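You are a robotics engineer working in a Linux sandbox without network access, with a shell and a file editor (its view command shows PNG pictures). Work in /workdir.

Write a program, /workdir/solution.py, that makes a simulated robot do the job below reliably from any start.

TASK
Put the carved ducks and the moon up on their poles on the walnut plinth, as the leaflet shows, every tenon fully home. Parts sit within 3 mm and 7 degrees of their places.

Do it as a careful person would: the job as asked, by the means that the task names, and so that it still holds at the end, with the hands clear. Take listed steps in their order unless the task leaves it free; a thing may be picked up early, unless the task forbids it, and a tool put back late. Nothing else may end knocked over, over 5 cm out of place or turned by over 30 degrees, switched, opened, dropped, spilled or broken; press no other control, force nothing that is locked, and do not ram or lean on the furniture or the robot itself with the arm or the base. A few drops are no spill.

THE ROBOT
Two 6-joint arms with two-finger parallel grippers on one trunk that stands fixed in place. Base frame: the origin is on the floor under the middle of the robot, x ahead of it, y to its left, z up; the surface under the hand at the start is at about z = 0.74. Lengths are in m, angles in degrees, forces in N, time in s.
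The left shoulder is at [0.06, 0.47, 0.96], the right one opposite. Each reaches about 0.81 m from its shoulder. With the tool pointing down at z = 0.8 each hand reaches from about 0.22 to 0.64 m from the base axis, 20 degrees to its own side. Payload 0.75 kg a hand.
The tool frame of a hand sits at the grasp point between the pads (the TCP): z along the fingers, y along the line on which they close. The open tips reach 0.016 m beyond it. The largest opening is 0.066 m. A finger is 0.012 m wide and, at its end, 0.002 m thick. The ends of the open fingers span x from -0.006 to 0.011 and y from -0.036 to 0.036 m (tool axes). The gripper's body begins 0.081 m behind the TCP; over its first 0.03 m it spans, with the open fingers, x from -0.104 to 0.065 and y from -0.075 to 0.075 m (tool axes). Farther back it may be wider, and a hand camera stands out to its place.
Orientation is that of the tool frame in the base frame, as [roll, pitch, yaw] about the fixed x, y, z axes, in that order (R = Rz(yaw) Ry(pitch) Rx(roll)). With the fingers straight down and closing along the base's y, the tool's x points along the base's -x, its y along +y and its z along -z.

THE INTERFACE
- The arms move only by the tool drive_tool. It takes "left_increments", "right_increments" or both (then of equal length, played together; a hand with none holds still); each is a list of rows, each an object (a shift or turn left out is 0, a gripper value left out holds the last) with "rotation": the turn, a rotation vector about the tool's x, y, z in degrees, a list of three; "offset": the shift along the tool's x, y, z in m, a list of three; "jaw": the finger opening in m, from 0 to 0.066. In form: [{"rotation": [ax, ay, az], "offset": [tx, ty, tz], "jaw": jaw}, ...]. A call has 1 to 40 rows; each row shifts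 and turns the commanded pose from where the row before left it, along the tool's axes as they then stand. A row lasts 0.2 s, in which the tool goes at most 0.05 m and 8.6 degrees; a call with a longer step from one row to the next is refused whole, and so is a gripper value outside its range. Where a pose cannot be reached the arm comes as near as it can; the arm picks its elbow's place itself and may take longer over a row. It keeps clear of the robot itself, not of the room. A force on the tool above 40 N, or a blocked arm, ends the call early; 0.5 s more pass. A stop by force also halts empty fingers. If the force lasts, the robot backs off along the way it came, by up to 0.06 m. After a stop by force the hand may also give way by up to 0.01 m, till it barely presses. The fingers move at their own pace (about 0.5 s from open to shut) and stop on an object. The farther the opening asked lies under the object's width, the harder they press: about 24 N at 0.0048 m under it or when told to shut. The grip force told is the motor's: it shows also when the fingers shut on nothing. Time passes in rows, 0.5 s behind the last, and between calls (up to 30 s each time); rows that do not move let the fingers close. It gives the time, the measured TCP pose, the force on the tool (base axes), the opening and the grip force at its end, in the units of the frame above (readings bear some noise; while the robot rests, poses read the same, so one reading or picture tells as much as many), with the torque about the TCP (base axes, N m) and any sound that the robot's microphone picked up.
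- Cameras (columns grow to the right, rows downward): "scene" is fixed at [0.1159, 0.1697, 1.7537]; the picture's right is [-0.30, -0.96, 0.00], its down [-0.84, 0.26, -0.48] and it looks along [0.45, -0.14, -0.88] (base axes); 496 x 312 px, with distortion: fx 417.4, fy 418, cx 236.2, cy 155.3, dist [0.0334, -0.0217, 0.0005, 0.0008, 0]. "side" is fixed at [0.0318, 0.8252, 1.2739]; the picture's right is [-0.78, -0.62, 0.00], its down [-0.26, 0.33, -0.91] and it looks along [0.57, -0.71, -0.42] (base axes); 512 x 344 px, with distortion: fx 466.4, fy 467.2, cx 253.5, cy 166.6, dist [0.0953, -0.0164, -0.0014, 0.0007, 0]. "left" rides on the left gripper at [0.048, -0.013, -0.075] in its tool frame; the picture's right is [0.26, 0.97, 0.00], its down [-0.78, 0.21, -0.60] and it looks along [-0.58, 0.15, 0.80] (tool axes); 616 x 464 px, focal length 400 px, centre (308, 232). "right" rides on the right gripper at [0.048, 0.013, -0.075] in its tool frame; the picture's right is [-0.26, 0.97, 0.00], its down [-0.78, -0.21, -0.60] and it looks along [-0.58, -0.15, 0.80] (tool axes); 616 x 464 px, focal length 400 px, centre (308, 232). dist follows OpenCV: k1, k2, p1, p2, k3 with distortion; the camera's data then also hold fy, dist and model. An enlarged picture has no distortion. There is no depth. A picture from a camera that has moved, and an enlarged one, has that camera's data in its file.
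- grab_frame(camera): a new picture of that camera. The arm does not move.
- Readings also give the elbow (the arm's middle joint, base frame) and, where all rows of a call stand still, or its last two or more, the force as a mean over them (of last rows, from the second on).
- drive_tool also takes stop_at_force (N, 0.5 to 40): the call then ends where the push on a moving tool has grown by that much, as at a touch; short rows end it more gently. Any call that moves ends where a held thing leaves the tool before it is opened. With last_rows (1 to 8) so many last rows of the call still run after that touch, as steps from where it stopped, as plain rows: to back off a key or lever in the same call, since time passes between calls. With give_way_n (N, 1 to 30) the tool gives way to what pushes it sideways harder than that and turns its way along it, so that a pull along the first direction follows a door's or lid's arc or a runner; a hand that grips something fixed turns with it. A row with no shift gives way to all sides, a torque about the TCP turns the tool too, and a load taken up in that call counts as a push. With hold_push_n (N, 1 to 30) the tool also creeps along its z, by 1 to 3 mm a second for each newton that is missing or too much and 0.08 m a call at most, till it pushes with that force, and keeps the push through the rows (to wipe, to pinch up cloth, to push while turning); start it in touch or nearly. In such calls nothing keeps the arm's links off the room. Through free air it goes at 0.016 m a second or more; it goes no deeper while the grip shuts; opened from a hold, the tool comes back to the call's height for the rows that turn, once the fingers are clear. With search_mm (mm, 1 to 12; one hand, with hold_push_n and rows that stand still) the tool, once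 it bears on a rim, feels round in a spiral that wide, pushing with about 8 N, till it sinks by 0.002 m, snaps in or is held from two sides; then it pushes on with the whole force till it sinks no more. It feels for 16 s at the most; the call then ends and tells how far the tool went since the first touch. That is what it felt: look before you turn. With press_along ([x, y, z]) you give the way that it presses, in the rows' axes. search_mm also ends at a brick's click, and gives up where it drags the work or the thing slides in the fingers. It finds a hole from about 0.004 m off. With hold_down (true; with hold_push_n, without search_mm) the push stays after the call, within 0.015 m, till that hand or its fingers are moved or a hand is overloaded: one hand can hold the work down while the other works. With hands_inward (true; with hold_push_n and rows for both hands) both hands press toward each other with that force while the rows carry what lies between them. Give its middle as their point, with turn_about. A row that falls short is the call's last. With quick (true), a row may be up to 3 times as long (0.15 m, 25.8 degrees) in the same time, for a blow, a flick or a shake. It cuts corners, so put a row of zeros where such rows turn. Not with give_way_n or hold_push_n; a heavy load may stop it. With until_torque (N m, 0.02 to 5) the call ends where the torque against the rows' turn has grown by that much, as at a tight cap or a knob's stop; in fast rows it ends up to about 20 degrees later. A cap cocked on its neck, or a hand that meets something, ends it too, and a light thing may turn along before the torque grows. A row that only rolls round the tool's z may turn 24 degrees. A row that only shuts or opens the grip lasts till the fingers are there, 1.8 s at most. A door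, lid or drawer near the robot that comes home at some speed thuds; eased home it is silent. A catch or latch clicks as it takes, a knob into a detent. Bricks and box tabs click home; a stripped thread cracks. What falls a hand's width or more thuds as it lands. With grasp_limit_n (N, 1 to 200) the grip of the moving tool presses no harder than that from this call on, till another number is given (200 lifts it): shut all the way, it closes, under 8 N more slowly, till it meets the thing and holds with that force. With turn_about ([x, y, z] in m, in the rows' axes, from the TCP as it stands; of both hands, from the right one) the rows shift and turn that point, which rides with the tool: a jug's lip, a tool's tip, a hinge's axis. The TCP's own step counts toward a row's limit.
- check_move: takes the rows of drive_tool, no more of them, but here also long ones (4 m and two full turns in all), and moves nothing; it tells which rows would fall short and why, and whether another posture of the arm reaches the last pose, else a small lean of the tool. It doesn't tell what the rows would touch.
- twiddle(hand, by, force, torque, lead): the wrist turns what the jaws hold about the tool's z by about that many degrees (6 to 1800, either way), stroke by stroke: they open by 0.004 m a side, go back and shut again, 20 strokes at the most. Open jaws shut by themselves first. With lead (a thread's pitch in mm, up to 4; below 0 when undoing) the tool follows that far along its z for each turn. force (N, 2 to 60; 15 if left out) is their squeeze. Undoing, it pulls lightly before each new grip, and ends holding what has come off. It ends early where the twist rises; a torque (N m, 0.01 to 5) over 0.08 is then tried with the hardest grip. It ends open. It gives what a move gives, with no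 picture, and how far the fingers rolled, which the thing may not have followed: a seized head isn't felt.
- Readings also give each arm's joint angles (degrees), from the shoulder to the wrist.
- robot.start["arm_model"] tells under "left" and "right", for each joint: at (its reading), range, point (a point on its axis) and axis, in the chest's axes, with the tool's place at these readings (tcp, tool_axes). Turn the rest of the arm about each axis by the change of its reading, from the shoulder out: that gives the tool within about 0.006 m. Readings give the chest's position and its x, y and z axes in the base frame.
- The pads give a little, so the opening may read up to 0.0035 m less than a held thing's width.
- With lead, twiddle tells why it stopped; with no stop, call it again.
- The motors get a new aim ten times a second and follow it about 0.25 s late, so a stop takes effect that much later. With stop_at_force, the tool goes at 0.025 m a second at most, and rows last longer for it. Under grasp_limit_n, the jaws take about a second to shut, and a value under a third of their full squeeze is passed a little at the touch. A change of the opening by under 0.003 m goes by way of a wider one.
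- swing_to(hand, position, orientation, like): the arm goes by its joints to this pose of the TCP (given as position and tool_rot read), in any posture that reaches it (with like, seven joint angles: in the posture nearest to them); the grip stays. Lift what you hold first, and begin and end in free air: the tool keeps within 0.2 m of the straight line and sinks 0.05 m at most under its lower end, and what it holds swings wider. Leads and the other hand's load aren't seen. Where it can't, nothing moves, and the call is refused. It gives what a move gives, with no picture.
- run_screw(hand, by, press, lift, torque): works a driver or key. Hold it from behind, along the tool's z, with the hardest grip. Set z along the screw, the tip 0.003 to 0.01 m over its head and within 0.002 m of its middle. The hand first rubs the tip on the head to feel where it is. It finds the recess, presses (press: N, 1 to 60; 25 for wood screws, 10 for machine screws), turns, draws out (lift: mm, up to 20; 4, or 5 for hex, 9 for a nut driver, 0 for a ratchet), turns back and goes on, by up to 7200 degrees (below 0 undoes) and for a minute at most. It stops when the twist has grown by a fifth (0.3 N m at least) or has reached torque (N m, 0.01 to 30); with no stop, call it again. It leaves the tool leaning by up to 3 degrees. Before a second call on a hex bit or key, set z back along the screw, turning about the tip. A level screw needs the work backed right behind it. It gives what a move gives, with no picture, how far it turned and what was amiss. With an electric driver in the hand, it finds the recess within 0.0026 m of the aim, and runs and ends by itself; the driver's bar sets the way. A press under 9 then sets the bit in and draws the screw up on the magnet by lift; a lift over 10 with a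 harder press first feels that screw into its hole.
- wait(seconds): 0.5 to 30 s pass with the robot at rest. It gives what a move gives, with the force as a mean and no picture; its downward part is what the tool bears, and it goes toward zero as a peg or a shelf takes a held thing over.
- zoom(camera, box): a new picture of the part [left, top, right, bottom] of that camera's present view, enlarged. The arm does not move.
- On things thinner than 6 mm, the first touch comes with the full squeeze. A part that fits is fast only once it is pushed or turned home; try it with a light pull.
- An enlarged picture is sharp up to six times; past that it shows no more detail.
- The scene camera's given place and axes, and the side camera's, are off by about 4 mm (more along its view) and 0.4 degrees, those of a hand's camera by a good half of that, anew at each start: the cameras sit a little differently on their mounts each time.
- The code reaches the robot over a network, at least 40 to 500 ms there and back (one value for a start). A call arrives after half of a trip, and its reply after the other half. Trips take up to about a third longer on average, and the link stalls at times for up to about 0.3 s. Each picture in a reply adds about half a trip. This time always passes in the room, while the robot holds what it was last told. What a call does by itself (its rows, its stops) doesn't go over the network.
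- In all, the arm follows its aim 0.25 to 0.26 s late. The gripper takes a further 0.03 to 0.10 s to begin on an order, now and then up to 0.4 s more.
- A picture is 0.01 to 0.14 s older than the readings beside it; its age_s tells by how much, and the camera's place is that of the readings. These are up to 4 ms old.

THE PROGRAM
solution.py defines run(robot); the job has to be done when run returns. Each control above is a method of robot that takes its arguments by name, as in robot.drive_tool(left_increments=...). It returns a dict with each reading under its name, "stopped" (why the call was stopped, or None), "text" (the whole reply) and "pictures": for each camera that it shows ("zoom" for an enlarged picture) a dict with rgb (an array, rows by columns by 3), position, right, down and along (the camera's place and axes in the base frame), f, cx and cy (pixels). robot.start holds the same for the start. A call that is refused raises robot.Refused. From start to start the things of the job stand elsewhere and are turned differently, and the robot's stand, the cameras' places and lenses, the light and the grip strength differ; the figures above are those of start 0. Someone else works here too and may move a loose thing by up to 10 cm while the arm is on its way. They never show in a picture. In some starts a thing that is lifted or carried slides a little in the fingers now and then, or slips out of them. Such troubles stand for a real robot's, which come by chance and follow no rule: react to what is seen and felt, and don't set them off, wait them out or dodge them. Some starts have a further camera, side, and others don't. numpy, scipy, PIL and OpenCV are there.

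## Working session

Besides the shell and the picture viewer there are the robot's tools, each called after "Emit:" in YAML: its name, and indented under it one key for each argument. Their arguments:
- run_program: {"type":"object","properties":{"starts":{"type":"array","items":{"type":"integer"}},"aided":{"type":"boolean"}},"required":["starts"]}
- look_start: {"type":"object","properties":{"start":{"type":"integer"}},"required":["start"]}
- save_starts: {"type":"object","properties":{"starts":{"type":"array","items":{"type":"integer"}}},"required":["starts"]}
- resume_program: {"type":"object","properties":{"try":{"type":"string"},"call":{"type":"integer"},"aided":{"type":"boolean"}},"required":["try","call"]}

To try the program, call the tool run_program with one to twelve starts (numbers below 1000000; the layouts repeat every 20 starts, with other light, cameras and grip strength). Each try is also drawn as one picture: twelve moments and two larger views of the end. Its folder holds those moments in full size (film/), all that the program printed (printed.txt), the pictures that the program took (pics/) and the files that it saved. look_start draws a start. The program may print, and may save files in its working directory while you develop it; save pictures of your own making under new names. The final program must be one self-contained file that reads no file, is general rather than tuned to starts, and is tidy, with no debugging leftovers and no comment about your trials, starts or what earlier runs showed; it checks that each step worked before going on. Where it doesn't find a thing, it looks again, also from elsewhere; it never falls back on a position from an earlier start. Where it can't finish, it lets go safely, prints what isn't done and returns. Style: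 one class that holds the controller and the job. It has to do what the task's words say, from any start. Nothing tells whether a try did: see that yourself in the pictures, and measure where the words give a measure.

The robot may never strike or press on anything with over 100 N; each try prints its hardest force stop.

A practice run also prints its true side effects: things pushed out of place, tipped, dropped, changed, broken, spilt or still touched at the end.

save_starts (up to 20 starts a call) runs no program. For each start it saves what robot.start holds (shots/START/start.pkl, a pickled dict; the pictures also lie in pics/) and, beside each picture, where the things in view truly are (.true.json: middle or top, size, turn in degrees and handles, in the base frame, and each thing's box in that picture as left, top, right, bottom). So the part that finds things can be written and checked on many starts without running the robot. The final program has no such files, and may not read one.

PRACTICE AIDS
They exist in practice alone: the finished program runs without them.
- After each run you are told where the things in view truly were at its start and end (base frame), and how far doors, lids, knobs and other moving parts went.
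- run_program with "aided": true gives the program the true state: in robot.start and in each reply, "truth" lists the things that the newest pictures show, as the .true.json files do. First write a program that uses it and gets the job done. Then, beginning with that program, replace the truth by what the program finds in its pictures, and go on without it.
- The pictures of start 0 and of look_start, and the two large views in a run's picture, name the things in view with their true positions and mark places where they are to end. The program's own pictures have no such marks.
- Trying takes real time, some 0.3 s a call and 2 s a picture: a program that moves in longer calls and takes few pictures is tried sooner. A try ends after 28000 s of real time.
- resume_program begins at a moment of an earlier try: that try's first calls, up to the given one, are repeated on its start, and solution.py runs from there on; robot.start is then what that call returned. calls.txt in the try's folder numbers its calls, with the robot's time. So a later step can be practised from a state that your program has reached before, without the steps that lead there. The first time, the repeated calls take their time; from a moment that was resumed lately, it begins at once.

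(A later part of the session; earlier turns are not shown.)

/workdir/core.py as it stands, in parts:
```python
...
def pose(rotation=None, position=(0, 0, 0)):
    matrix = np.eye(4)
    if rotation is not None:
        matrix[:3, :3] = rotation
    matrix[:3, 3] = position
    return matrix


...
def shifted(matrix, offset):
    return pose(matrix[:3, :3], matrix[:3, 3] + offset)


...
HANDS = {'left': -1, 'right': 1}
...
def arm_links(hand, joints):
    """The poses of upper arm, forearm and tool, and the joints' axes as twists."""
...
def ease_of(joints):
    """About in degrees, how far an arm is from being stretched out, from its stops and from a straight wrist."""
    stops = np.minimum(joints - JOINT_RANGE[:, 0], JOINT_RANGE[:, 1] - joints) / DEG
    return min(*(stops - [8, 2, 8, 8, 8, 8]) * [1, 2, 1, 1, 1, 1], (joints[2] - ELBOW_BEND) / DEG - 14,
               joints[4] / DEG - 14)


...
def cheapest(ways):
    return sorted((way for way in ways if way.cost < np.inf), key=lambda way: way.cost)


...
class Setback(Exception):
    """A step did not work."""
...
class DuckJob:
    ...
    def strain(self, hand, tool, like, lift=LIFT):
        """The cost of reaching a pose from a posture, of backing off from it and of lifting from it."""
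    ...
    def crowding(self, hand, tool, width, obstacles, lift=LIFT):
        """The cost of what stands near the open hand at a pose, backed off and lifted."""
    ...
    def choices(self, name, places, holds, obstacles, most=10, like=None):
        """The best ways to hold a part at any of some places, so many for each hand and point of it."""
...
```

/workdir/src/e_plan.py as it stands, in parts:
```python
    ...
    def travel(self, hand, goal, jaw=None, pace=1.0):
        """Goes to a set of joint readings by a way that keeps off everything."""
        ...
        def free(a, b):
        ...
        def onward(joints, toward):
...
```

```bash
cd /workdir && cat src/e_motion.py src/e_plan.py src/e_route.py
```

```text
    # ------------------------------------------------------------ moving

    def drive(self, hand, stations, jaw=None, pace=1.0, **options):
        """Takes the arm's aim through some sets of joint angles; tells whether it ran without a stop."""
        path, steps = [self.aim[hand]], []
        for end in stations:
            count, longest = 1, np.inf
            while longest > 1:
                part = np.linspace(path[-1], end, count + 1)
                tools = [arm_links(hand, joints).tool for joints in part]
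                twists = [twist_of(inverse(a) @ b) for a, b in zip(tools, tools[1:])]
                longest = max(*np.linalg.norm(np.reshape(twists, (-1, 2, 3)), axis=2).max(0) / [0.045, 8.3 * DEG],
                              np.abs(part[1] - part[0]).max() / (10 * DEG)) / pace
                count = int(count * longest) + 1
            path, steps = path + list(part[1:]), steps + twists
        rows = [{'offset': step[:3].tolist(), 'rotation': (step[3:] / DEG).tolist()} for step in steps]
        if jaw is not None:
            rows[0]['jaw'] = jaw
        for first in range(0, len(rows), 40):
            self.take_in(self.robot.drive_tool(**{f'{hand}_increments': rows[first:first + 40]}, **options))
            self.aim[hand] = path[min(first + 40, len(rows))]
            if self.reply['stopped']:
                self.aim[hand] = self.angles[hand] + SAG
                return False
        return True

    def follow(self, hand, stations, **options):
        """Takes the arm itself through some joint readings: the aim leads by what sag and friction take."""
        aims, start, lead = [], self.angles[hand], self.aim[hand] - self.angles[hand] - SAG
        for end in stations:
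            before, lead = lead, np.where(np.abs(end - start) > 0.01 * DEG, FRICTION * np.sign(end - start), lead)
            if np.abs(lead - before).max() > 0.1 * DEG:
                aims.append(start + SAG + lead)
            aims.append(end + SAG + lead)
            start = end
        through = self.drive(hand, aims, **options)
        self.aim[hand] = self.angles[hand] + SAG + lead * through
        return through

    def solve(self, hand, tool):
        """The joint readings at which the hand truly has this pose, or None."""
        joints = posture(hand, tool)
        return None if joints is None else joints - self.joint_error(hand, self.state)

    def trace(self, hand, tools):
        """The joint readings along a list of poses."""
        stations = [self.solve(hand, tool) for tool in tools]
        if any(joints is None for joints in stations):
            raise Setback('a place is out of reach')
        return stations

    def glide(self, hand, tool, step=0.01, **options):
        return self.follow(hand, self.trace(hand, line(self.place(hand), tool, step)), **options)

    def settle(self, hand, tool, way, tolerance=0.6 * MM, tries=3):
        """Comes to a pose with every joint already turning as the next move, along way, will need."""
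        wanted, onward = self.trace(hand, [tool, shifted(tool, way * 5 * MM)])
        sense = np.where(onward - wanted > -0.01 * DEG, 1, -1)
        for _ in range(tries):
            self.follow(hand, [wanted - sense * 0.3 * DEG, wanted - sense * 0.15 * DEG, wanted])
            miss = twist_of(inverse(tool) @ self.place(hand))
            if np.linalg.norm(miss * [1, 1, 1, 0.05, 0.05, 0.05]) < tolerance:
                break

    def relax(self, hand):
        """Takes the strain off the joints, so that the arm does not creep."""
        if np.abs(self.aim[hand] - self.angles[hand] - SAG).max() > 0.02 * DEG:
            self.drive(hand, [self.angles[hand] + SAG])
            self.aim[hand] = self.angles[hand] + SAG
            return True
        return False

    def set_jaws(self, hand, width):
        self.drive(hand, [self.aim[hand]], jaw=width)

    # ------------------------------------------------------------ looking

    def look(self, cameras, around=None, radius=0.06):
        """Takes the pictures first and then studies them; tells the best fit of each thing."""
        if not any([self.relax(hand) for hand in HANDS]):
            self.take_in(self.robot.wait(seconds=0.5))
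        self.views = []
        for camera in cameras:
            close = around is None or np.linalg.norm(self.place(f'{camera} camera')[:3, 3] - around) < 0.17
            self.views.append(self.picture(camera, None if close else around, radius))
        for name in self.things():
            if self.frames[name].parent in HANDS:
                self.loosen(name, 0.5, 1)
            elif self.frames[name].parent == 'table':
                self.loosen(name, [0.15, 0.15, 0], [0, 0, 0.05])
        return self.study_all()

    def study_all(self):
        shares = {}
        for view in self.views:
            for name, share in self.study(view).items():
                shares[name] = max(share, shares.get(name, 0))
        return shares

    def base_of(self, name):
        """The thing on the table, or in a hand, that this one stands on."""
        parent = self.frames[name].parent
        return name if parent == 'table' or parent in HANDS else self.base_of(parent)

    def recall(self, name):
        """Seeks a thing near its known place in the last pictures."""
        moved = self.base_of(name)
        family = [other for other in self.things() if self.base_of(other) == moved]
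        for loose, names in ((moved, family), (name, [name]))[:1 + (moved != name)]:
            for view in self.views:
                before = self.state.copy(), self.cov.copy()
                self.loosen(loose, *((4, 10) if self.holder(name) else ([8, 8, 0], [0, 0, 6])))
                if self.measure(view, names).get(name, 0) > SURE:
                    self.study_all()
                    return True
                self.state, self.cov = before
        return False

    def see(self, names, cameras, around=None, radius=0.06):
        """Looks, and makes sure that the named things are where the filter has them."""
        shares = self.look(cameras, around, radius)
        for name in names:
            if shares.get(name, 0) < SURE and not self.recall(name) and shares.get(name, 0) < SEEN + 0.05:
                raise Setback(f'the {name} is not where it was')

    # ------------------------------------------------------------ keeping clear

    def limbs(self, hand, joints, opening=None):
        """The shapes of an arm at these joint readings, with their poses."""
        links = arm_links(hand, joints + self.joint_error(hand, self.state))
        width = round((self.opening(hand) if opening is None else opening) / MM)
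        return [(finger_shape(width), links.tool), (knuckle_shape(width), links.tool),
                (self.wrists[hand], links.tool), (self.link, links.fore)]

    def load(self, hand):
        """The shapes that a hand carries, with their poses in its frame."""
        return [(self.frames[name].form, inverse(self.place(hand)) @ self.place(name))
                for name in self.things() if self.holder(name) == hand]

    def obstacles(self, hand=None, but=None):
        """All that stands in the room; for a given hand also the other arm with its load."""
        found = [(self.slab, self.place('table')), (self.trunk, pose())] + self.fences
        found += [(self.frames[name].form, self.place(name)) for name in self.things()
                  if name != but and self.holder(name) in (None, OTHER.get(hand))]
        return found + (self.limbs(OTHER[hand], self.angles[OTHER[hand]]) if hand else [])

    def travel(self, hand, goal, jaw=None, pace=1.0):
        """Goes to a set of joint readings by a way that keeps off everything."""
        obstacles, load, start = self.obstacles(hand), self.load(hand), self.angles[hand]

        def room(joints):
            limbs = self.limbs(hand, joints, max(jaw or 0, self.opening(hand)))
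            return gap_between(limbs + [(form, limbs[0][1] @ where) for form, where in load], obstacles)

        ends = [(arm_links(hand, joints).tool, room(joints)) for joints in (start, goal)]

        def free(a, b):
            count = int(np.abs(b - a) @ [0.8, 0.8, 0.5, 0.2, 0.2, 0.1] / 0.025) + 2
            for share in self.chance.permutation(np.arange(1, count + 1) / count):
                joints = a + (b - a) * share
                position = arm_links(hand, joints).tool[:3, 3]
                if room(joints) < min(0.025, *(min(gap - MM, 0.6 * gap) + 0.08 * np.linalg.norm(position - tool[:3, 3])
                                               for tool, gap in ends)):
                    return False
            return True

        def onward(joints, toward):
            tool, size = arm_links(hand, joints).tool, self.chance.uniform(0.04, 0.18)
            if self.chance.random() < 0.3:
                return joints + (toward - joints) * self.chance.uniform(0.3, 1) * [self.chance.random(), 0, 0, 1, 1, 1]
            inward, back = self.chance.uniform(0, 0.8, 2)
            way = UP + inward * unit(shoulder_of(hand) - tool[:3, 3]) - back * tool[:3, 2] + self.chance.normal(0, 0.2, 3)
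            found = posture(hand, shifted(tool, size * way))
            if found is None or ease_of(found) < 0 or np.abs(found - joints).max() > 60 * DEG:
                return joints + size * np.array([0, -2 - 2 * inward, 3 * inward, 0, 0, 0])
            return found

        def search():
            trees = [[start]], [[goal]]
            for attempt in range(300):
                mine, theirs = trees[attempt % 2], trees[1 - attempt % 2]
                chain = mine[self.chance.integers(len(mine))]
                node = onward(chain[-1], theirs[0][0])
                if len(chain) < 5 and ease_of(node) > -2 and free(chain[-1], node):
                    mine.append(chain + [node])
                    other = min(theirs, key=lambda chain: np.abs(chain[-1] - node)[1:3].sum())
                    if free(node, other[-1]):
                        return (mine[-1] + other[::-1])[::1 - 2 * (attempt % 2)]
            raise Setback(f'no free way was found for the {hand} arm')

        way = [start, goal] if free(start, goal) else search()
        for index in range(len(way) - 2, 0, -1) if len(way) > 3 else ():
            if free(way[index - 1], way[index + 1]):
                del way[index]
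        if not self.follow(hand, way[1:] + [goal], jaw=jaw, pace=pace):
            raise Setback(f'the {hand} arm was stopped on its way')

    def park(self, hand):
        self.travel(hand, self.solve(hand, pose(attitude(0, 10), [0.27, -0.47 * HANDS[hand], 1.03])))

    def watch(self, hand, target, names, rise=30, distance=0.25, avoid=None):
        """Brings a hand's camera to where it best sees some things around a point."""
        mount, options = self.frames[f'{hand} camera'].base, []
        sight = unit(np.array([0, -0.36, 1]))
        for heading, tilt, roll in product(range(-135, 136, 15), range(-15, 106, 15), (0, 180)):
            rotation = attitude(heading, tilt, 0, roll)
            ray = rotation @ mount[:3, :3] @ sight
            steep = np.arcsin(-ray[2]) / DEG
            for far in distance * np.array([1, 1.3, 1.6, 2.0]) if abs(steep - rise) < 25 else ():
                joints = self.solve(hand, pose(rotation, target - rotation @ carry(mount, sight * far)))
                if joints is not None and ease_of(joints) > 0:
                    cost = (abs(steep - rise) / 40 + np.log(far / distance)
                            + 0.1 * np.abs(joints - self.angles[hand]).sum() + (avoid is not None and ray @ avoid))
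                    options.append((cost, joints))
        obstacles, here, ranked = self.obstacles(hand), self.angles[hand], []
        for cost, joints in sorted(options, key=lambda option: option[0]):
            if gap_between(self.limbs(hand, joints, OPEN), obstacles, 0.05) >= 0.05:
                self.angles[hand] = joints
                found = self.edges_of(self.lenses[hand], names, self.state, 0)
                self.angles[hand] = here
                shown = [np.sum(np.linalg.norm(carry(self.place(name), edges.local) - target, axis=1) < 0.04)
                         for name, edges in found.items()]
                ranked.append((cost - np.sum(np.log(np.r_[shown, np.zeros(len(names) - len(shown))] + 2)), joints))
                if len(ranked) == 25:
                    break
        if ranked:
            self.travel(hand, min(ranked, key=lambda option: option[0])[1], OPEN)

    # ------------------------------------------------------------ choosing grips

    def fits(self, name, hold):
        """Whether the fingers can come to a grip and shut there without the part being in their way."""
        if hold.fits is None:
            part, width = [(self.kinds[name].form, pose())], round(hold.width / MM)
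            opened = [(finger_shape(width + SPARE / MM), backed(hold.pose, back)) for back in (0, 0.015, 0.03)]
            palm = [(knuckle_shape(width), hold.pose), (self.wrists['left'], hold.pose)]
            hold.fits = (gap_between([(finger_shape(width), hold.pose)], part, MM) > -1.5 * MM
                         and gap_between(opened, part, 3 * MM) > 2.5 * MM and gap_between(palm, part, 0.01) > 5 * MM)
        return hold.fits

    def strain(self, hand, tool, like, lift=LIFT):
        """The cost of reaching a pose from a posture, of backing off from it and of lifting from it."""
        ease = np.inf
        for station in (shifted(tool, UP * lift), backed(tool), tool):
            joints = self.solve(hand, station)
            ease = -1 if joints is None else min(ease, ease_of(joints))
            if ease < 0:
                return np.inf
        return 3 * np.exp(-ease / 7) + 0.15 * np.abs(joints - like).max()

    def crowding(self, hand, tool, width, obstacles, lift=LIFT):
        """The cost of what stands near the open hand at a pose, backed off and lifted."""
        room = 0.024
        for station in (tool, backed(tool), shifted(tool, UP * lift)):
            fingers, *rest = self.limbs(hand, self.solve(hand, station), width + SPARE)
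            room = min(2 * gap_between([fingers], obstacles, room / 2), gap_between(rest, obstacles, room))
            if room < 2.5 * MM:
                return np.inf
        return 4 * np.exp(-room / (6 * MM))

    def choices(self, name, places, holds, obstacles, most=10, like=None):
        """The best ways to hold a part at any of some places, so many for each hand and point of it."""
        reachable = []
        for where, (hand, hold) in product(places, holds):
            tool = where @ hold.pose
            if tool[2, 2] < 0.3 and np.linalg.norm(backed(tool, HAND_LENGTH)[:3, 3] - shoulder_of(hand)) < 0.62:
                cost = (hold.cost + self.strain(hand, tool, self.angles[hand] if like is None else like)
                        + np.linalg.norm(tool[:3, 3] - where[:3, 3]) / 0.2)
                reachable.append(Record(cost=cost, hand=hand, hold=hold, where=where))
        found = {}
        for way in cheapest(reachable):
            rivals = found.setdefault((way.hand, way.hold.point), [])
            if (len(rivals) < most or way.cost < rivals[-1].cost - 0.2) and self.fits(name, way.hold):
                way.joints = self.solve(way.hand, way.where @ way.hold.pose)
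                way.cost += self.crowding(way.hand, way.where @ way.hold.pose, way.hold.width, obstacles)
                rivals[:] = cheapest(rivals + [way])[:most]
        return cheapest(sum(found.values(), []))

    def meeting(self, giver, taker, obstacles):
        """The cost and the part's pose for passing it from hand to hand."""
        def gripper(way, spare, back):
            tool, width = backed(way.hold.pose, back), round((way.hold.width + spare) / MM)
            return [(finger_shape(width), tool), (knuckle_shape(width), tool), (self.wrists[way.hand], tool)]

        pads = [carry(way.hold.pose, PAD) for way in (giver, taker)]
        if giver.hand == taker.hand or np.linalg.norm(pads[0] - pads[1]) < 0.011:
            return np.inf, None
        room = 0.012
        for one, other, back in ((giver, taker, 0), (taker, giver, 0), (giver, taker, 0.02), (taker, giver, 0.02)):
            room = gap_between(gripper(one, 0, 0), gripper(other, SPARE, back), room)
            if room < 2.5 * MM:
                return np.inf, None
        left, right = (way.hold.pose[:3, 2] for way in sorted((giver, taker), key=lambda way: way.hand))
        level = Rotation.align_vectors([[0, 1, 0]], [right - left])[0].as_matrix()
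        places = [pose(turn(UP * yaw * DEG) @ turn([0, pitch * DEG, 0]) @ level, [x, 0, TABLE_HEIGHT + 0.15])
                  for x, yaw, pitch in product((0.3, 0.36), (-20, 0, 20), range(0, 360, 30))]
        best, ways = (np.inf, None), (giver, taker)
        costs = [sum(self.strain(way.hand, where @ way.hold.pose, way.joints, 0) for way in ways)
                 + 4 * np.exp(-room / (3 * MM)) for where in places]
        for index in np.argsort(costs)[:6]:
            if costs[index] < best[0] - 0.2:
                cost = costs[index] + sum(self.crowding(way.hand, places[index] @ way.hold.pose, way.hold.width,
                                                        obstacles, 0) for way in ways)
                best = min(best, (cost, places[index]), key=lambda option: option[0])
        return best

    def route(self, name):
        """How to hold a part first, and where it goes then: to its seat, or to a meeting with the other hand."""
        kind, holder, (support, seat) = self.kinds[name], self.holder(name), SEATS[name]
        obstacles, holds = self.obstacles(but=name), list(product(HANDS, kind.grips))
        seats = [self.place(support) @ seat @ twin for twin in kind.twins]
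        if holder:
            now = Record(pose=inverse(self.place(name)) @ self.place(holder), width=self.opening(holder) + MM,
                         point=None, cost=0, fits=True)
            starts = [Record(cost=0, hand=holder, hold=now, joints=self.angles[holder])]
        else:
            starts = self.choices(name, [self.place(name)], holds, obstacles, 45)
        best = Record(cost=np.inf)
        for start in starts:
            if start.cost < best.cost:
                for end in self.choices(name, seats, [(start.hand, start.hold)], obstacles, 1, start.joints):
                    if start.cost + end.cost < best.cost:
                        best = Record(cost=start.cost + end.cost, start=start, taker=None, where=end.where)
        if best.cost < 6:
            return best
        ends = self.choices(name, seats[:1], holds, obstacles)
        for start, end in sorted(product(starts, ends), key=lambda pair: pair[0].cost + pair[1].cost):
            if start.cost + end.cost + 4 < best.cost:
                cost, where = self.meeting(start, end, obstacles)
                if start.cost + end.cost + cost + 3 < best.cost:
                    best = Record(cost=start.cost + end.cost + cost + 3, start=start, taker=end, where=where)
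        if best.cost < np.inf:
            return best
        if not starts or not ends:
            raise Setback(f'no grip was found for the {name}')
        return self.roundabout(name, starts[0], ends, holds, obstacles)

    def roundabout(self, name, start, ends, holds, obstacles):
        """A passing to the other hand after which, if may be, one more leads to the seat."""
        best = Record(cost=np.inf)
        for index in self.chance.permutation(len(holds))[:500]:
            between = Record(hand=holds[index][0], hold=holds[index][1], joints=self.angles[holds[index][0]])
            if between.hand != start.hand and best.cost > 4 and self.fits(name, between.hold):
                cost, where = self.meeting(start, between, obstacles)
                cost += between.hold.cost
                if cost < best.cost:
                    cost += min(8, *(end.cost + self.meeting(between, end, obstacles)[0] for end in ends[:10:2]))
                    if cost < best.cost:
                        best = Record(cost=cost, start=start, taker=between, where=where)
        if best.cost == np.inf:
            raise Setback(f'the {name} cannot be passed on')
        return best
```

```bash
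cd /workdir && cat src/f_job.py src/g_hands.py; echo ------; cat lab.py; echo ------; cat solution.py; echo -----; cat sand.py; echo ----; cat t7.py; cat mk.sh ov.py rs.py
```

```text
    # ------------------------------------------------------------ the survey

    def survey(self):
        """Finds plinth, rack and board, and with them the parts."""
        for hand in HANDS:
            self.measure(self.picture(hand), [hand])
            self.park(hand)
        view = self.picture('scene', [0.55, 0.12, TABLE_HEIGHT], 0.42)
        places = [spot(x, y, TABLE_HEIGHT / MM, yaw)
                  for x, y, yaw in product((400, 550, 700), range(-450, 601, 150), range(-120, -59, 6))]
        for name, form in (('plinth', plinth_shape()), ('board', board_shape()), ('rack', rack_shape())):
            self.add(name, 'table', spot(z=-500), spread(0, 0), form)
            if not self.locate(view, name, places, 0.15):
                raise Setback(f'the {name} was not found')
        self.fences = [(form, self.place(name)) for name, form in clutter_shapes().items()]
        for name, slot in RACK_SLOTS.items():
            self.add(name, 'rack', spot(*slot, RACK_TOP), spread([0.4, 0.4, 0.1], [0.4, 0.4, 1]), self.kinds[name].form)
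        for wood, row in zip(('black', 'pale', 'cherry', 'walnut'), BOARD_ROWS):
            self.add(f'{wood} body', 'board', spot(-44.8, row, MAT_TOP), spread([1, 1, 0.1], [0.3, 0.3, 1.5]), self.kinds[f'{wood} body'].form)
        for wood, row in zip(('pale', 'cherry', 'walnut', 'black'), BOARD_ROWS):
            self.add(f'{wood} head', 'board', spot(50, row, RAIL_TOP), spread([0.4, 0.4, 0.1], [0.6, 0.6, 1.5]), self.kinds[f'{wood} head'].form)
        for camera in self.lenses:
            for name in ('plinth', 'board', 'rack') if camera not in HANDS else ():
                self.study(self.picture(camera, self.place(name)[:3, 3] + UP * 0.03, 0.15))
        for hand, name in (('left', 'rack'), ('right', 'board')):
            self.watch(hand, carry(self.place(name), UP * 0.04), [name, 'plinth'], 55, 0.3)
            self.see([name], [hand])

    # ------------------------------------------------------------ taking and placing

    def approach(self, hand, tools, jaw=None):
        """Travels to the first of some poses that is within reach and free; an idle other arm makes room."""
        load = self.load(hand)
        reachable = [joints for joints in (self.solve(hand, tool) for tool in tools)
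                     if joints is not None and ease_of(joints) > -2]
        if not reachable:
            raise Setback('a place is out of reach')
        rooms = [gap_between(limbs + [(form, limbs[0][1] @ where) for form, where in load], self.obstacles(), 0.02)
                 for limbs in (self.limbs(hand, joints, jaw) for joints in reachable)]
        goal, other = reachable[int(np.argmax(rooms))], OTHER[hand]
        if not self.load(other) and gap_between(self.limbs(hand, goal), self.limbs(other, self.angles[other]),
                                                0.08) < 0.08:
            self.park(other)
        self.travel(hand, goal, jaw)

    def grasp(self, name, hand, hold):
        """Shuts a hand on a thing that stands, lies or is held by the other hand."""
        def goal(back=0.0):
            return backed(self.place(name) @ hold.pose, back)

        giver = self.holder(name)
        cameras = [hand, giver] if giver else [hand]
        waits = ((0.06, 0), (0.05, 0.03), (0.09, 0), (0.03, 0.07), (0.08, 0.05), (0.05, 0.11), (BACK_OFF, 0))
        self.approach(hand, [shifted(goal(back), UP * up) for back, up in waits], hold.width + SPARE)
        self.see([name], cameras)
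        self.travel(hand, *self.trace(hand, [goal(BACK_OFF)]), pace=0.3)
        self.see([name], cameras)
        self.settle(hand, goal(0.025), goal()[:3, 2], 2 * MM)
        self.glide(hand, goal(0.004), pace=0.2)
        self.settle(hand, goal(), goal()[:3, 2], 0.9 * MM)
        self.relax(hand)
        self.set_jaws(hand, 0)
        if abs(self.opening(hand) + MM - hold.width) > 5 * MM:
            self.let_go(hand, hold.width)
            raise Setback(f'the fingers missed the {name}')
        self.attach(name, hand)

    def take(self, name, hand, hold):
        """Lifts a part, or takes it over from the other hand."""
        giver, base = self.holder(name), self.base_of(name)
        self.grasp(name, hand, hold)
        if giver:
            self.let_go(giver, self.opening(giver))
        else:
            start = self.place(hand)
            self.glide(hand, shifted(start, UP * 0.012), 0.004)
            self.glide(hand, shifted(start, UP * LIFT))
            self.loosen(base, [1, 1, 0], [0, 0, 0.5])
        self.loosen(name, 1.5, 5)
        self.see([name], [hand, giver] if giver else [hand])
        if giver:
            self.park(giver)

    def stand(self, name, millimetres, degrees):
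        """Notes that a thing stands on the table, about where it was last known."""
        where = self.place(name)
        level = spot(*where[:2, 3] / MM, 0, np.arctan2(where[1, 0], where[0, 0]) / DEG)
        self.reset(name, 'table', level, spread([millimetres, millimetres, 0.2], [0.1, 0.1, degrees]))

    def slide_board(self, target):
        """Draws or pushes the duck board by its rail till its middle lies over a point."""
        for _ in range(4):
            where = self.place('board')
            shift = (target - where[:3, 3]) * [1, 1, 0]
            if np.linalg.norm(shift) < 0.02:
                return
            obstacles = self.obstacles(but='board')
            ways = [way for way in self.choices('board', [where], product(HANDS, self.kinds['board'].grips), obstacles)
                    if self.strain(way.hand, shifted(where, shift) @ way.hold.pose, way.joints) < np.inf]
            if not ways:
                break
            hand = ways[0].hand
            self.grasp('board', hand, ways[0].hold)
            self.glide(hand, shifted(self.place(hand), shift), pace=0.15)
            self.relax(hand)
            self.stand('board', 3, 3)
            self.let_go(hand, self.opening(hand))
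            self.see(['board'], [hand, 'scene'], self.place('board')[:3, 3], 0.16)
        raise Setback('the duck board could not be moved')

    def let_go(self, hand, width):
        self.relax(hand)
        self.set_jaws(hand, width + SPARE)
        self.glide(hand, backed(self.place(hand)))

    def holding(self, name, where):
        """The hand's pose that brings its part to a pose."""
        return where @ inverse(self.place(name)) @ self.place(self.holder(name))

    def put_down(self, name, where):
        hand = self.holder(name)
        self.approach(hand, [self.holding(name, shifted(where, UP * LIFT))])
        self.see([name], [hand, 'scene'], where[:3, 3], 0.1)
        self.glide(hand, self.holding(name, shifted(where, UP * 0.012)))
        self.settle(hand, self.holding(name, shifted(where, UP * 0.005)), -UP, 1.5 * MM)
        self.glide(hand, self.holding(name, shifted(where, -UP * 0.002)), 0.003)
        self.let_go(hand, self.opening(hand))
        self.reset(name, 'table', inverse(self.place('table')) @ where, spread([3, 3, 0.2], [0.3, 0.3, 4]))
        self.see([name], [hand])

    def mount(self, name, twin):
        """Lines a held part up over its seat, lowers it home and lets it go."""
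        hand, (support, seat) = self.holder(name), SEATS[name]
        joint, other = self.kinds[name].joint, OTHER[self.holder(name)]

        def over(height):
            return self.holding(name, self.place(support) @ seat @ pose(None, UP * height) @ twin)

        def miss():
            return twist_of(inverse(self.place(support) @ seat) @ self.place(name) @ inverse(twin))

        def check(cameras):
            self.see([name, support], cameras, carry(self.place(support) @ seat, UP * 0.012), 0.05)

        self.approach(hand, [over(LIFT + up) for up in (0.01, 0.02, 0)])
        self.watch(other, carry(self.place(support) @ seat, UP * 0.015), [support, name], 25)
        self.see([name, support], [other, hand])
        for _ in range(4):
            self.glide(hand, over(joint + 0.008))
            self.settle(hand, over(joint + 0.004), -UP, 1.2 * MM)
            check([other, hand] + self.fixed)
            self.settle(hand, over(joint + 0.0025), -UP, 0.5 * MM, 5)
            self.glide(hand, over(joint - 0.006), 0.003, pace=0.1)
            if miss()[2] < joint - 0.003:
                self.glide(hand, over(-MM), 0.003, pace=0.1)
                self.loosen(self.base_of(support), [0.7, 0.7, 0], [0, 0, 0.3])
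                check([other, hand])
                if miss()[2] < joint / 3 and np.linalg.norm(miss()[:2]) < 2 * MM:
                    self.let_go(hand, self.opening(hand))
                    self.reset(name, support, seat, spread([0.15, 0.15, 0.2], [0.3, 0.3, 0.8]))
                    check([other, hand])
                    return
            self.glide(hand, shifted(self.place(hand), UP * (joint + 0.008 - miss()[2])))
            self.loosen(self.base_of(support), [1, 1, 0], [0, 0, 0.5])
            check([other, hand])
        raise Setback(f'the {name} did not go into its seat')

    def install(self, name):
        if self.base_of(name) == 'board':
            if self.board_place is None:
                self.board_place = self.place('board')[:3, 3]
            self.slide_board(np.r_[BOARD_AT_HAND, self.board_place[1:]])
        for _ in range(8):
            way = self.route(name)
            if not self.holder(name):
                self.take(name, way.start.hand, way.start.hold)
            elif way.taker:
                self.approach(way.start.hand, [self.holding(name, way.where)])
                self.take(name, way.taker.hand, way.taker.hold)
            else:
                return self.mount(name, inverse(self.place(SEATS[name][0]) @ SEATS[name][1]) @ way.where)
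        raise Setback(f'the {name} never came to a grip that suits its seat')

------
"development harness: logs pictures, overlays and filter snapshots"
import sys,os,pickle,time,copy
from core import *
import core
from dbg import overlay
np.set_printoptions(precision=2,suppress=True,linewidth=200)
U=np.array([1000,1000,1000,1/DEG,1/DEG,1/DEG])
def KINDS():
    k={name: pole_kind(length) for name, length in POLE_LENGTHS.items()} | {'moon': moon_kind(), 'board': board_kind()}
    for piece, kind in (('body', body_kind()), ('head', head_kind())): k |= {f'{wood} {piece}': kind for wood in WOODS}
    return k
def short(n): return n.replace(' pole','P').replace(' body','B').replace(' head','H')
class Tap:
    def __init__(s,robot): s.robot=robot; s.start=robot.start; s.Refused=robot.Refused; s.n=0; s.pic=None; s.truth=robot.start.get('truth'); s.texts=open('replies.txt','w')
    def __getattr__(s,name):
        def f(**kw):
            r=getattr(s.robot,name)(**kw); s.n+=1
            if name=='zoom': s.pic=r['pictures']['zoom']
            else: s.texts.write(f"#{s.n} {name} {[(k,v) for k,v in kw.items() if 'incr' not in k]}\n{r['text']}\n"); s.texts.flush()
            if r.get('truth'): s.truth=r['truth']
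            return r
        return f
class Lab(DuckJob):
    quiet=True
    def __init__(s,robot):
        s.k=0; s.t0=time.time(); s.notes=open('notes.txt','w'); os.makedirs('ov',exist_ok=True); os.makedirs('snap',exist_ok=True)
        super().__init__(Tap(robot))
    def note(s,*a): print(f'[{s.robot.n}]',*a,file=s.notes,flush=True)
    def say(s,*a): s.note(*a); print(f'[{s.robot.n}]',*a)
    def snapshot(s):
        return dict(frames={n:(f.parent,f.base.copy(),f.at) for n,f in s.frames.items()},state=s.state.copy(),cov=s.cov.copy(),reply={k:v for k,v in s.reply.items() if k not in('pictures','arm_model','truth')},angles=dict(s.angles),aim=dict(s.aim))
    def picture(s,*a,**k):
        v=super().picture(*a,**k); v.pic=s.robot.pic; v.k=s.k; s.k+=1; v.n=s.robot.n; return v
    def study(s,view,*a,**k):
        before=s.snapshot(); t=time.time(); r=super().study(view,*a,**k); t=time.time()-t
        s.note(f'pic {view.k} {view.camera} f{view.f:.0f} {t:.1f}s',' '.join(f"{short(n)}:{v*100:.0f}" for n,v in r.items()))
        im=overlay(s,view,view.pic['rgb'],text=f'{view.k} [{view.n}] {view.camera}')
        cv2.imwrite(f'ov/{view.k:03d}.jpg',im[...,::-1],[1,92])
        pickle.dump(dict(before=before,after=s.snapshot(),camera=view.camera,pic=dict(view.pic,rgb=cv2.imencode('.png',view.pic['rgb'])[1]),shares=r),open(f'snap/{view.k:03d}.pkl','wb'))
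        return r
    def measure(s,view,names):
        r=super().measure(view,names)
        if len(names)==1 and not s.holder(names[0]) in HANDS or names[0] in HANDS: s.note('measure',view.k,view.camera,{n:round(float(v),2) for n,v in r.items()})
        return r
    def take_in(s,reply):
        r=super().take_in(reply); s.data=getattr(s,'data',[]); return r
    def drive(s,h,*a,**k):
        ok=super().drive(h,*a,**k); r=s.reply
        s.data.append(dict(n=s.robot.n,h=h,aim=s.aim[h],q=s.angles[h],F=r[h+'_contact_force'],T=r[h+'_torque'],ok=ok,k=k,w=r[h+'_grip_width'],t=r['time_s']))
        pickle.dump(s.data,open('data.pkl','wb'))
        if not ok: s.say('STOP',r['stopped'])
        snd=[l for l in r['text'].split('\n') if 'sound' in l or 'heard' in l or 'microph' in l]
        if snd: s.say(snd)
        return ok
    def ft(s,h): return np.array(s.reply[h+'_contact_force']),np.array(s.reply[h+'_torque']),s.opening(h)*1000,s.reply[h+'_finger_force']
    def tw(s,a,b): return twist_of(inverse(s.place(b) if isinstance(b,str) else b)@(s.place(a) if isinstance(a,str) else a))*U
    def sd(s,a,b): return np.sqrt(np.abs(np.diag(s.doubt(a,b))))*U
    def keep(s,tag,loud=True,**extra):
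        os.makedirs('ck',exist_ok=True)
        d={k:v for k,v in vars(s).items() if k not in('robot','notes','data','views','kinds')}; d['reply']={k:v for k,v in s.reply.items() if k not in('pictures','arm_model','truth')}
        pickle.dump((s.robot.n,d,extra),open(f'ck/{tag}.pkl','wb')); (s.say if loud else s.note)('checkpoint',tag)
    @classmethod
    def resume(cls,robot,run,tag):
        from glob import glob
        a=str(run).split('_'); f=sorted(glob(f'/workdir/runs/{int(a[0]):03d}_*start'+(a[1] if len(a)>1 else '*')+f'/ck/{tag}.pkl'))[0]
        n,d,extra=pickle.load(open(f,'rb')); s=cls.__new__(cls); vars(s).update(d); s.robot=Tap(robot); s.robot.n=n
        s.notes=open('notes.txt','w'); os.makedirs('ov',exist_ok=True); os.makedirs('snap',exist_ok=True); s.extra=extra; s.views=[]; s.kinds=KINDS(); [setattr(s.frames[n],'form',k.form) for n,k in s.kinds.items()]; s.data=[]
        s.take_in(s.robot.wait(seconds=0.5)); return s
    def route(s,n):
        t=time.time(); r=super().route(n); w=r.start; T=(s.place(n)@w.hold.pose)
        s.note('route',n,f'{time.time()-t:.1f}s cost {r.cost:.1f}',w.hand,w.hold.point,T[:3,2],*(('->',r.taker.hand,r.taker.hold.point) if r.taker else ())); return r
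    def grasp(s,n,h,g):
        s.note('grasp',n,h); s.G=g
        super().grasp(n,h,g); s.note('shut',s.tw(h,s.place(n)@g.pose),*s.ft(h))
    def take(s,n,h,g):
        super().take(n,h,g); s.note('in hand',s.tw(n,s.place(h)@inverse(g.pose)),s.sd(n,h),*s.ft(h)[2:])
    def mount(s,n,twin):
        s.cur=(n,twin); s.note('mount',n); s.keep('m_'+n.replace(' ','_'),False)
        try: super().mount(n,twin)
        finally: s.cur=None
        s.note('seated',s.tw(n,s.place(SEATS[n][0])@SEATS[n][1]))
    def rel(s,tag):
        if getattr(s,'cur',None) and s.holder(s.cur[0]):
            n,tw=s.cur; s.note('  ',tag,s.tw(s.place(n)@inverse(tw),s.place(SEATS[n][0])@SEATS[n][1]),*((s.sd(n,SEATS[n][0]),) if tag=='see' else s.ft(s.holder(n))[:1]))
    def see(s,*a,**k): super().see(*a,**k); s.rel('see')
    def glide(s,*a,**k): r=super().glide(*a,**k); s.rel('glide'); return r
    def settle(s,*a,**k): r=super().settle(*a,**k); s.rel('settle'); return r
    def recall(s,n): s.note('RECALL',n); r=super().recall(n); s.note('recall',n,r); return r
def start_no(robot):
    for st in range(200):
        f=f'/workdir/shots/{st}/start.pkl'
        if os.path.exists(f) and np.allclose(pickle.load(open(f,'rb'))['pictures']['scene']['position'],robot.start['pictures']['scene']['position']): return st
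------
import sys; sys.path.insert(0,'/workdir')
from lab import *
V=[['middle pole','pale body','pale head'],['long pole','walnut body','walnut head'],['long pole','longest pole','moon','short pole','black body'],['shortest pole','cherry body','cherry head']]
def run(robot):
    st=start_no(robot) if robot else int(sys.argv[1]); t0=time.time(); j=Lab(robot); j.survey(); j.keep('survey',False)
    for n in V[st%4]:
        try: j.install(n)
        except Setback as e: j.say('SETBACK',e); break
        j.say('done',n,round(j.reply['time_s']),round(time.time()-t0)); j.keep(n.replace(' ','_'),False)
-----
"offline sandbox: an ideal robot with the true layout"
import pickle,time
from core import *
import shapes as SH
from views import truth_of
np.set_printoptions(precision=2,suppress=True,linewidth=200)
class Sand(DuckJob):
    def __init__(s,st):
        super().__init__(Record(wait=lambda **k:0,start=pickle.load(open(f'/workdir/shots/{st}/start.pkl','rb')))); s.G=SH.groups(truth_of(st)); s.survey()
    def locate(s,view,name,*a,**k):
        if name in s.G: s.reset(name,'table',inverse(s.place('table'))@s.G[name],spread(0,0))
        return True
    def picture(s,camera,*a,**k): return s.lenses[camera]
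    def measure(s,view,names): return {n:.9 for n in names}
    def look(s,*a,**k): return {n:.9 for n in s.things()}
    def follow(s,hand,stations,**k): s.angles[hand]=stations[-1]; s.aim[hand]=stations[-1]+SAG; return s.drive(hand,stations,**k)
    def drive(s,hand,stations,jaw=None,**k):
        if jaw is not None: s.reply[hand+'_grip_width']=jaw or s.opening(hand)-SPARE-MM
        return True
----
from t4 import *
import traceback
V=[['middle pole','pale body','pale head'],['long pole','walnut body','walnut head'],['long pole','longest pole','moon','short pole','black body'],['shortest pole','cherry body','cherry head']]
class S2(Sand):
    def route(s,n):
        r=super().route(n); print('route',n,round(r.cost,1),desc(s,n,r.start,s.place(n)),r.taker and r.taker.hand); return r
    def travel(s,h,goal,jaw=None,pace=1):
        try: return super().travel(h,goal,jaw)
        except Setback:
            ob=s.obstacles(h)
            for q in (s.angles[h],goal): print((q/DEG).round(),arm_links(h,q).tool[:3,3],[[round(gap_between([l],[o])*1000) for l in s.limbs(h,q,jaw)] for o in ob if gap_between(s.limbs(h,q,jaw),[o])<.015])
            for u in np.linspace(0,1,7): q=s.angles[h]+(goal-s.angles[h])*u; print([(i,[round(gap_between([l],[o])*1000) for l in s.limbs(h,q,jaw)]) for i,o in enumerate(ob) if gap_between(s.limbs(h,q,jaw),[o])<.026])
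            raise
for st in sys.argv[1:]:
    j=S2(int(st))
    try:
        for n in V[int(st)%4]: j.install(n)
    except Setback: print(''.join(traceback.format_exc().splitlines(True)[-14::3]))
#!/bin/bash
cd /workdir; cat src/[a-z]_*.py > core.py
"python3 ov.py RUN[_start] COLS SCALE ids  (id with r suffix = raw picture) -> tmp/a.png"
import sys,cv2,pickle,numpy as np
from show import rdir; from mont import mont
def snap(run,k):
    d=pickle.load(open(f'{rdir(run)}/snap/{int(k):03d}.pkl','rb')); d['pic']['rgb']=cv2.imdecode(d['pic']['rgb'],1); return d
if __name__=='__main__':
    ims=[]
    for k in sys.argv[4:]:
        if k.endswith('r'): ims.append((255*(snap(sys.argv[1],k[:-1])['pic']['rgb']/255.)**.75).astype(np.uint8))
        else: ims.append(cv2.imread(f'{rdir(sys.argv[1])}/ov/{int(k):03d}.jpg')[...,::-1].copy())
    mont(ims,int(sys.argv[2]),'tmp/a.png',float(sys.argv[3]))
"restore a filter snapshot offline"
import pickle,ov
from lab import *
from show import rdir
class Off(DuckJob):
    tw=Lab.tw; sd=Lab.sd
def restore(run,k,which='after'):
    d=ov.snap(run,k); S=d[which]; j=Off(Record(start=pickle.load(open('/workdir/shots/0/start.pkl','rb'))))
    forms={n:k.form for n,k in j.kinds.items()}|dict(plinth=plinth_shape(),rack=rack_shape(),board=board_shape())
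    j.frames={n:Record(parent=p,base=b,at=at,form=forms.get(n)) for n,(p,b,at) in S['frames'].items()}
    j.state,j.cov,j.reply,j.angles,j.aim=S['state'].copy(),S['cov'].copy(),S['reply'],S['angles'],S['aim']
    v=view_of(d['camera'],d['pic']); v.pic=d['pic']; return j,v
def rect(j,v,n,z,xs,ys,s=10):
    X,Y=np.meshgrid(np.arange(*xs,1/s),np.arange(*ys,1/s)); P=np.stack([X,Y,X*0+z],-1)*MM
    uv=project(v,carry(inverse(j.place(v.camera+' camera'))@j.place(n),P)).astype(np.float32)
    return cv2.remap(v.pic['rgb'],uv,None,cv2.INTER_CUBIC)
```

```bash
cd /workdir && ./mk.sh && time python3 t7.py 2 6 10; cat t4.py | head -30
```

```text
route long pole 1.2 l c0.8 hd -91 t 30 camD y[0. 1. 0.] p[ 1. 42.] e21 None
route long pole 0.4 l c0.0 hd -91 t 30 camD y[-0.  1. -0.] p[ 0. 42.] e21 None
route longest pole 1.5 l c0.6 hd -91 t 30 camD y[0. 1. 0.] p[ 1. 72.] e27 None
route longest pole 0.9 l c0.0 hd -91 t 30 camD y[-0.  1. -0.] p[ 1. 72.] e25 None
route moon 1.9 l c0.9 hd -91 t 30 camU y[-0. -1.  0.] p[-0. 24.] e23 None
route moon 0.7 l c0.0 hd -91 t 30 camU y[-0. -1.  0.] p[-1. 24.] e29 None
route short pole 1.1 l c0.4 hd -91 t 30 camU y[-0. -1.  0.] p[ 0. 26.] e51 None
route short pole 0.7 l c0.0 hd -91 t 30 camU y[-0. -1. -0.] p[ 1. 26.] e50 None
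[-13.  37.  87.  31.  68.  61.] [0.52 0.48 0.83] []
[  51.   46.   65.  -30.   55. -112.] [0.5  0.05 0.85] []
[]
[(9, [-1, -2, 16, 30])]
[(8, [2, 30, 30, 30]), (9, [-6, -10, -2, 30])]
[(5, [19, 30, 30, 30]), (8, [19, 28, 30, 30]), (10, [15, 15, 4, 30])]
[(5, [24, 30, 30, 30]), (10, [-6, -8, -10, 30]), (11, [30, 30, 2, 30]), (12, [30, 30, 4, 30])]
[(11, [3, -3, 2, 30]), (12, [30, 12, -7, 30])]
[]
    self.approach(hand, [over(LIFT + up) for up in (0.01, 0.02, 0)])
    self.travel(hand, goal, jaw)
    try: return super().travel(h,goal,jaw)
    way = [start, goal] if free(start, goal) else search()
    raise Setback(f'no free way was found for the {hand} arm')

route long pole 1.0 l c0.6 hd -90 t 30 camD y[0. 1. 0.] p[ 1. 42.] e21 None
route long pole 0.4 l c0.0 hd -90 t 30 camD y[0. 1. 0.] p[ 1. 42.] e21 None
route longest pole 1.5 l c0.6 hd -90 t 30 camD y[0. 1. 0.] p[ 1. 72.] e27 None
route longest pole 0.9 l c0.0 hd -90 t 30 camD y[0. 1. 0.] p[ 0. 72.] e25 None
route moon 2.3 l c1.3 hd -90 t 45 camD y[0. 1. 0.] p[-1. 24.] e17 None
route moon 0.7 l c0.0 hd -90 t 45 camD y[ 0.  1. -0.] p[-1. 24.] e24 None
route short pole 1.1 l c0.4 hd -90 t 30 camD y[0. 1. 0.] p[ 1. 26.] e45 None
route short pole 0.7 l c0.0 hd -90 t 30 camD y[0. 1. 0.] p[ 0. 26.] e48 None
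route black body 8.3 r c1.2 hd -90 t 30 camU y[-0. -1.  0.] p[10. 15.] e23 left
route black body 7.0 r c0.0 hd -90 t 30 camU y[-0. -1.  0.] p[ 9. 15.] e26 left
route black body 1.8 l c0.0 hd -82 t 60 camU y[0. 0. 1.] p[29. 15.] e18 None
route long pole 0.9 l c0.5 hd -85 t 30 camD y[0. 1. 0.] p[ 1. 42.] e29 None
route long pole 0.4 l c0.0 hd -85 t 30 camD y[0. 1. 0.] p[ 1. 42.] e30 None
route longest pole 1.4 l c0.6 hd -85 t 30 camD y[0. 1. 0.] p[ 1. 72.] e32 None
route longest pole 0.9 l c0.0 hd -85 t 30 camD y[-0.  1. -0.] p[ 0. 72.] e30 None
route moon 2.1 l c1.2 hd -85 t 45 camD y[0. 1. 0.] p[-1. 24.] e20 None
route moon 0.6 l c0.0 hd -85 t 45 camD y[0. 1. 0.] p[-1. 24.] e27 None
route short pole 1.1 l c0.4 hd -85 t 30 camD y[0. 1. 0.] p[ 1. 26.] e46 None
route short pole 0.7 l c0.0 hd -85 t 30 camD y[-0.  1.  0.] p[ 1. 26.] e50 None
route black body 8.3 r c1.2 hd -90 t 30 camU y[-0. -1.  0.] p[10. 15.] e23 left
route black body 7.0 r c0.0 hd -90 t 30 camU y[-0. -1.  0.] p[ 9. 15.] e26 left
route black body 1.8 l c0.0 hd -82 t 60 camU y[0. 0. 1.] p[29. 15.] e18 None
import sys
from t3 import *
def why(j,n,w,where):
    names=['table','trunk','fB','fR','fP']+[m for m in j.things() if m!=n]; ob=j.obstacles(but=n); T=where@w.hold.pose; res=[]
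    for sn,st in(('at',T),('back',backed(T)),('up',shifted(T,UP*LIFT))):
        for ln,l in zip(('fing','knu','wrist','link'),j.limbs(w.hand,j.solve(w.hand,st),w.hold.width+SPARE)):
            for nm,o in zip(names,ob): res.append((gap_between([l],[o])*1000,sn,ln,nm))
    res.sort(); seen=set(); out=[]
    for g,sn,ln,nm in res:
        if (ln,nm) not in seen and g<8: seen.add((ln,nm)); out.append(f'{ln}/{nm}/{sn}:{g:.0f}')
    return min(r[0] for r in res),' '.join(out[:3])
def table(j,n,where,top=7):
    L=[]
    for hand,hold in product(HANDS,j.kinds[n].grips):
        T=where@hold.pose
        if T[2,2]<.3 and j.strain(hand,T,j.angles[hand])<np.inf and j.fits(n,hold):
            w=Record(hand=hand,hold=hold,cost=hold.cost+j.strain(hand,T,j.angles[hand])); l=j.limbs(hand,j.solve(hand,T),hold.width+SPARE); L.append((min(gap_between(l,j.obstacles(but=n)),.004)*1000-w.cost,w))
    print(n,len(L))
    for g,w in sorted(L,key=lambda e:-e[0])[:top]: print('  ',desc(j,n,w,where),why(j,n,w,where)[1])
if __name__=='__main__':
  j=Sand(int(sys.argv[1]))
  for step in LEAFLET:
    for n,(sup,seat) in step.items():
        if 'body' in n:
            if 'black' not in n: table(j,n,j.place(n),4)
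            table(j,n,j.place(sup)@seat,5)
        j.reset(n,sup,seat,spread(0,0))
real	1m13.249s
user	1m14.852s
sys	0m0.271s
```

View /workdir/start0/pics/000_scene.png

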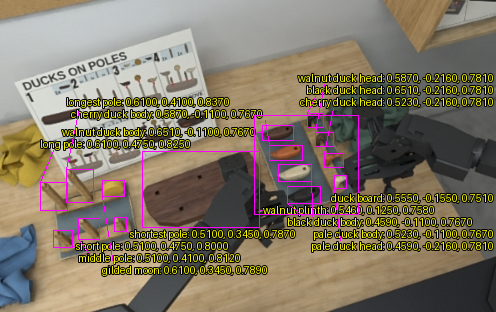

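```bash
cd /workdir && python3 - <<'E'
p='src/e_plan.py'; s=open(p).read()
old=s[s.index("        def search():"):s.index("        way = [start, goal] if free")]
new='''        def height(chain):
            return arm_links(hand, chain[-1]).tool[2, 3]

        def search():
            trees = [[start]], [[goal]]
            for attempt in range(400):
                mine, theirs = trees[attempt % 2], trees[1 - attempt % 2]
                chain = max((mine[index] for index in self.chance.integers(len(mine), size=2)), key=height)
                node = onward(chain[-1], theirs[0][0])
                if len(chain) < 6 and ease_of(node) > -2 and free(chain[-1], node):
                    mine.append(chain + [node])
                    nearest = min(theirs, key=lambda chain: np.abs(chain[-1] - node)[1:3].sum())
                    for other in (nearest, max(theirs, key=height)):
                        if free(node, other[-1]):
                            return (mine[-1] + other[::-1])[::1 - 2 * (attempt % 2)]
            raise Setback(f'no free way was found for the {hand} arm')

'''
s=s.replace(old,new); open(p,'w').write(s)
p='t7.py'; s=open(p).read()
s=s.replace("        try: return super().travel(h,goal,jaw)\n","        try:\n            t=time.time(); super().travel(h,goal,jaw); t=time.time()-t\n            if t>2: print('   travel',h,round(t,1))\n")
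open(p,'w').write(s)
E
./mk.sh && (time python3 t7.py 2 0 1 | grep -v route) & (cd /workdir; sleep 1; python3 t7.py 14 18 3 | grep -v route); wait
```

```text
   travel left 2.9
   travel left 2.0
   travel right 2.3
   travel left 4.4
   travel left 5.0
[ 65.  25. 133. -91.  40. -32.] [ 0.32 -0.21  0.79] [[30, 30, 5, -22], [15, 30, 30, 30]]
[ 58.  58.  47. -16. 101. -32.] [ 0.37 -0.08  0.82] []
[(1, [30, 30, 5, -22]), (6, [15, 30, 30, 30]), (18, [18, 30, 30, 30])]
[(1, [30, 30, 30, -17]), (14, [25, 30, 30, 30]), (18, [-4, 30, 30, 30])]
[(1, [30, 30, 30, -17]), (18, [6, 30, 30, 30]), (19, [23, 30, 30, 30])]
[(1, [30, 30, 30, -17]), (18, [22, 30, 30, 30]), (19, [26, 30, 30, 30])]
[(1, [30, 30, 30, -2]), (14, [23, 30, 30, 30]), (15, [25, 30, 30, 30])]
[(1, [30, 30, 30, 13]), (14, [17, 30, 30, 30]), (15, [26, 30, 30, 30])]
[(14, [25, 30, 30, 30])]
    self.approach(hand, [shifted(goal(back), UP * up) for back, up in waits], hold.width + SPARE)
    self.travel(hand, goal, jaw)
    t=time.time(); super().travel(h,goal,jaw); t=time.time()-t
    way = [start, goal] if free(start, goal) else search()
    raise Setback(f'no free way was found for the {hand} arm')

real	1m22.444s
user	1m20.340s
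sys	0m0.451s
```

```bash
cd /workdir && python3 - <<'E'
p='src/g_hands.py'; s=open(p).read()
old=s[s.index("            ways = [way for way in self.choices('board'"):s.index("            if not ways:")]
new='''            ways = self.choices('board', [where], product(HANDS, self.kinds['board'].grips), obstacles)
            for way in ways:
                tool = shifted(where, shift) @ way.hold.pose
                way.cost += self.strain(way.hand, tool, way.joints)
                if way.cost < np.inf:
                    way.cost += self.crowding(way.hand, tool, way.hold.width, [(self.trunk, pose())])
            ways = cheapest(ways)
'''
s=s.replace(old,new); open(p,'w').write(s)
p='src/e_plan.py'; s=open(p).read()
s=s.replace("inward, back = self.chance.uniform(0, 0.8, 2)","inward, back = self.chance.uniform(-0.2, 0.8, 2)")
open(p,'w').write(s)
E
./mk.sh && (time python3 t7.py 2 0 1 | grep -v route) & (cd /workdir; sleep 1; python3 t7.py 7 5 3 | grep -v route); wait
```

```text
Traceback (most recent call last):
core.Setback: the duck board could not be moved

Traceback (most recent call last):
core.Setback: the duck board could not be moved

Traceback (most recent call last):
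core.Setback: the duck board could not be moved

   travel left 2.5
Traceback (most recent call last):
core.Setback: the duck board could not be moved

Traceback (most recent call last):
core.Setback: the duck board could not be moved

Traceback (most recent call last):
core.Setback: the duck board could not be moved

real	0m37.174s
user	0m36.664s
sys	0m0.240s
```

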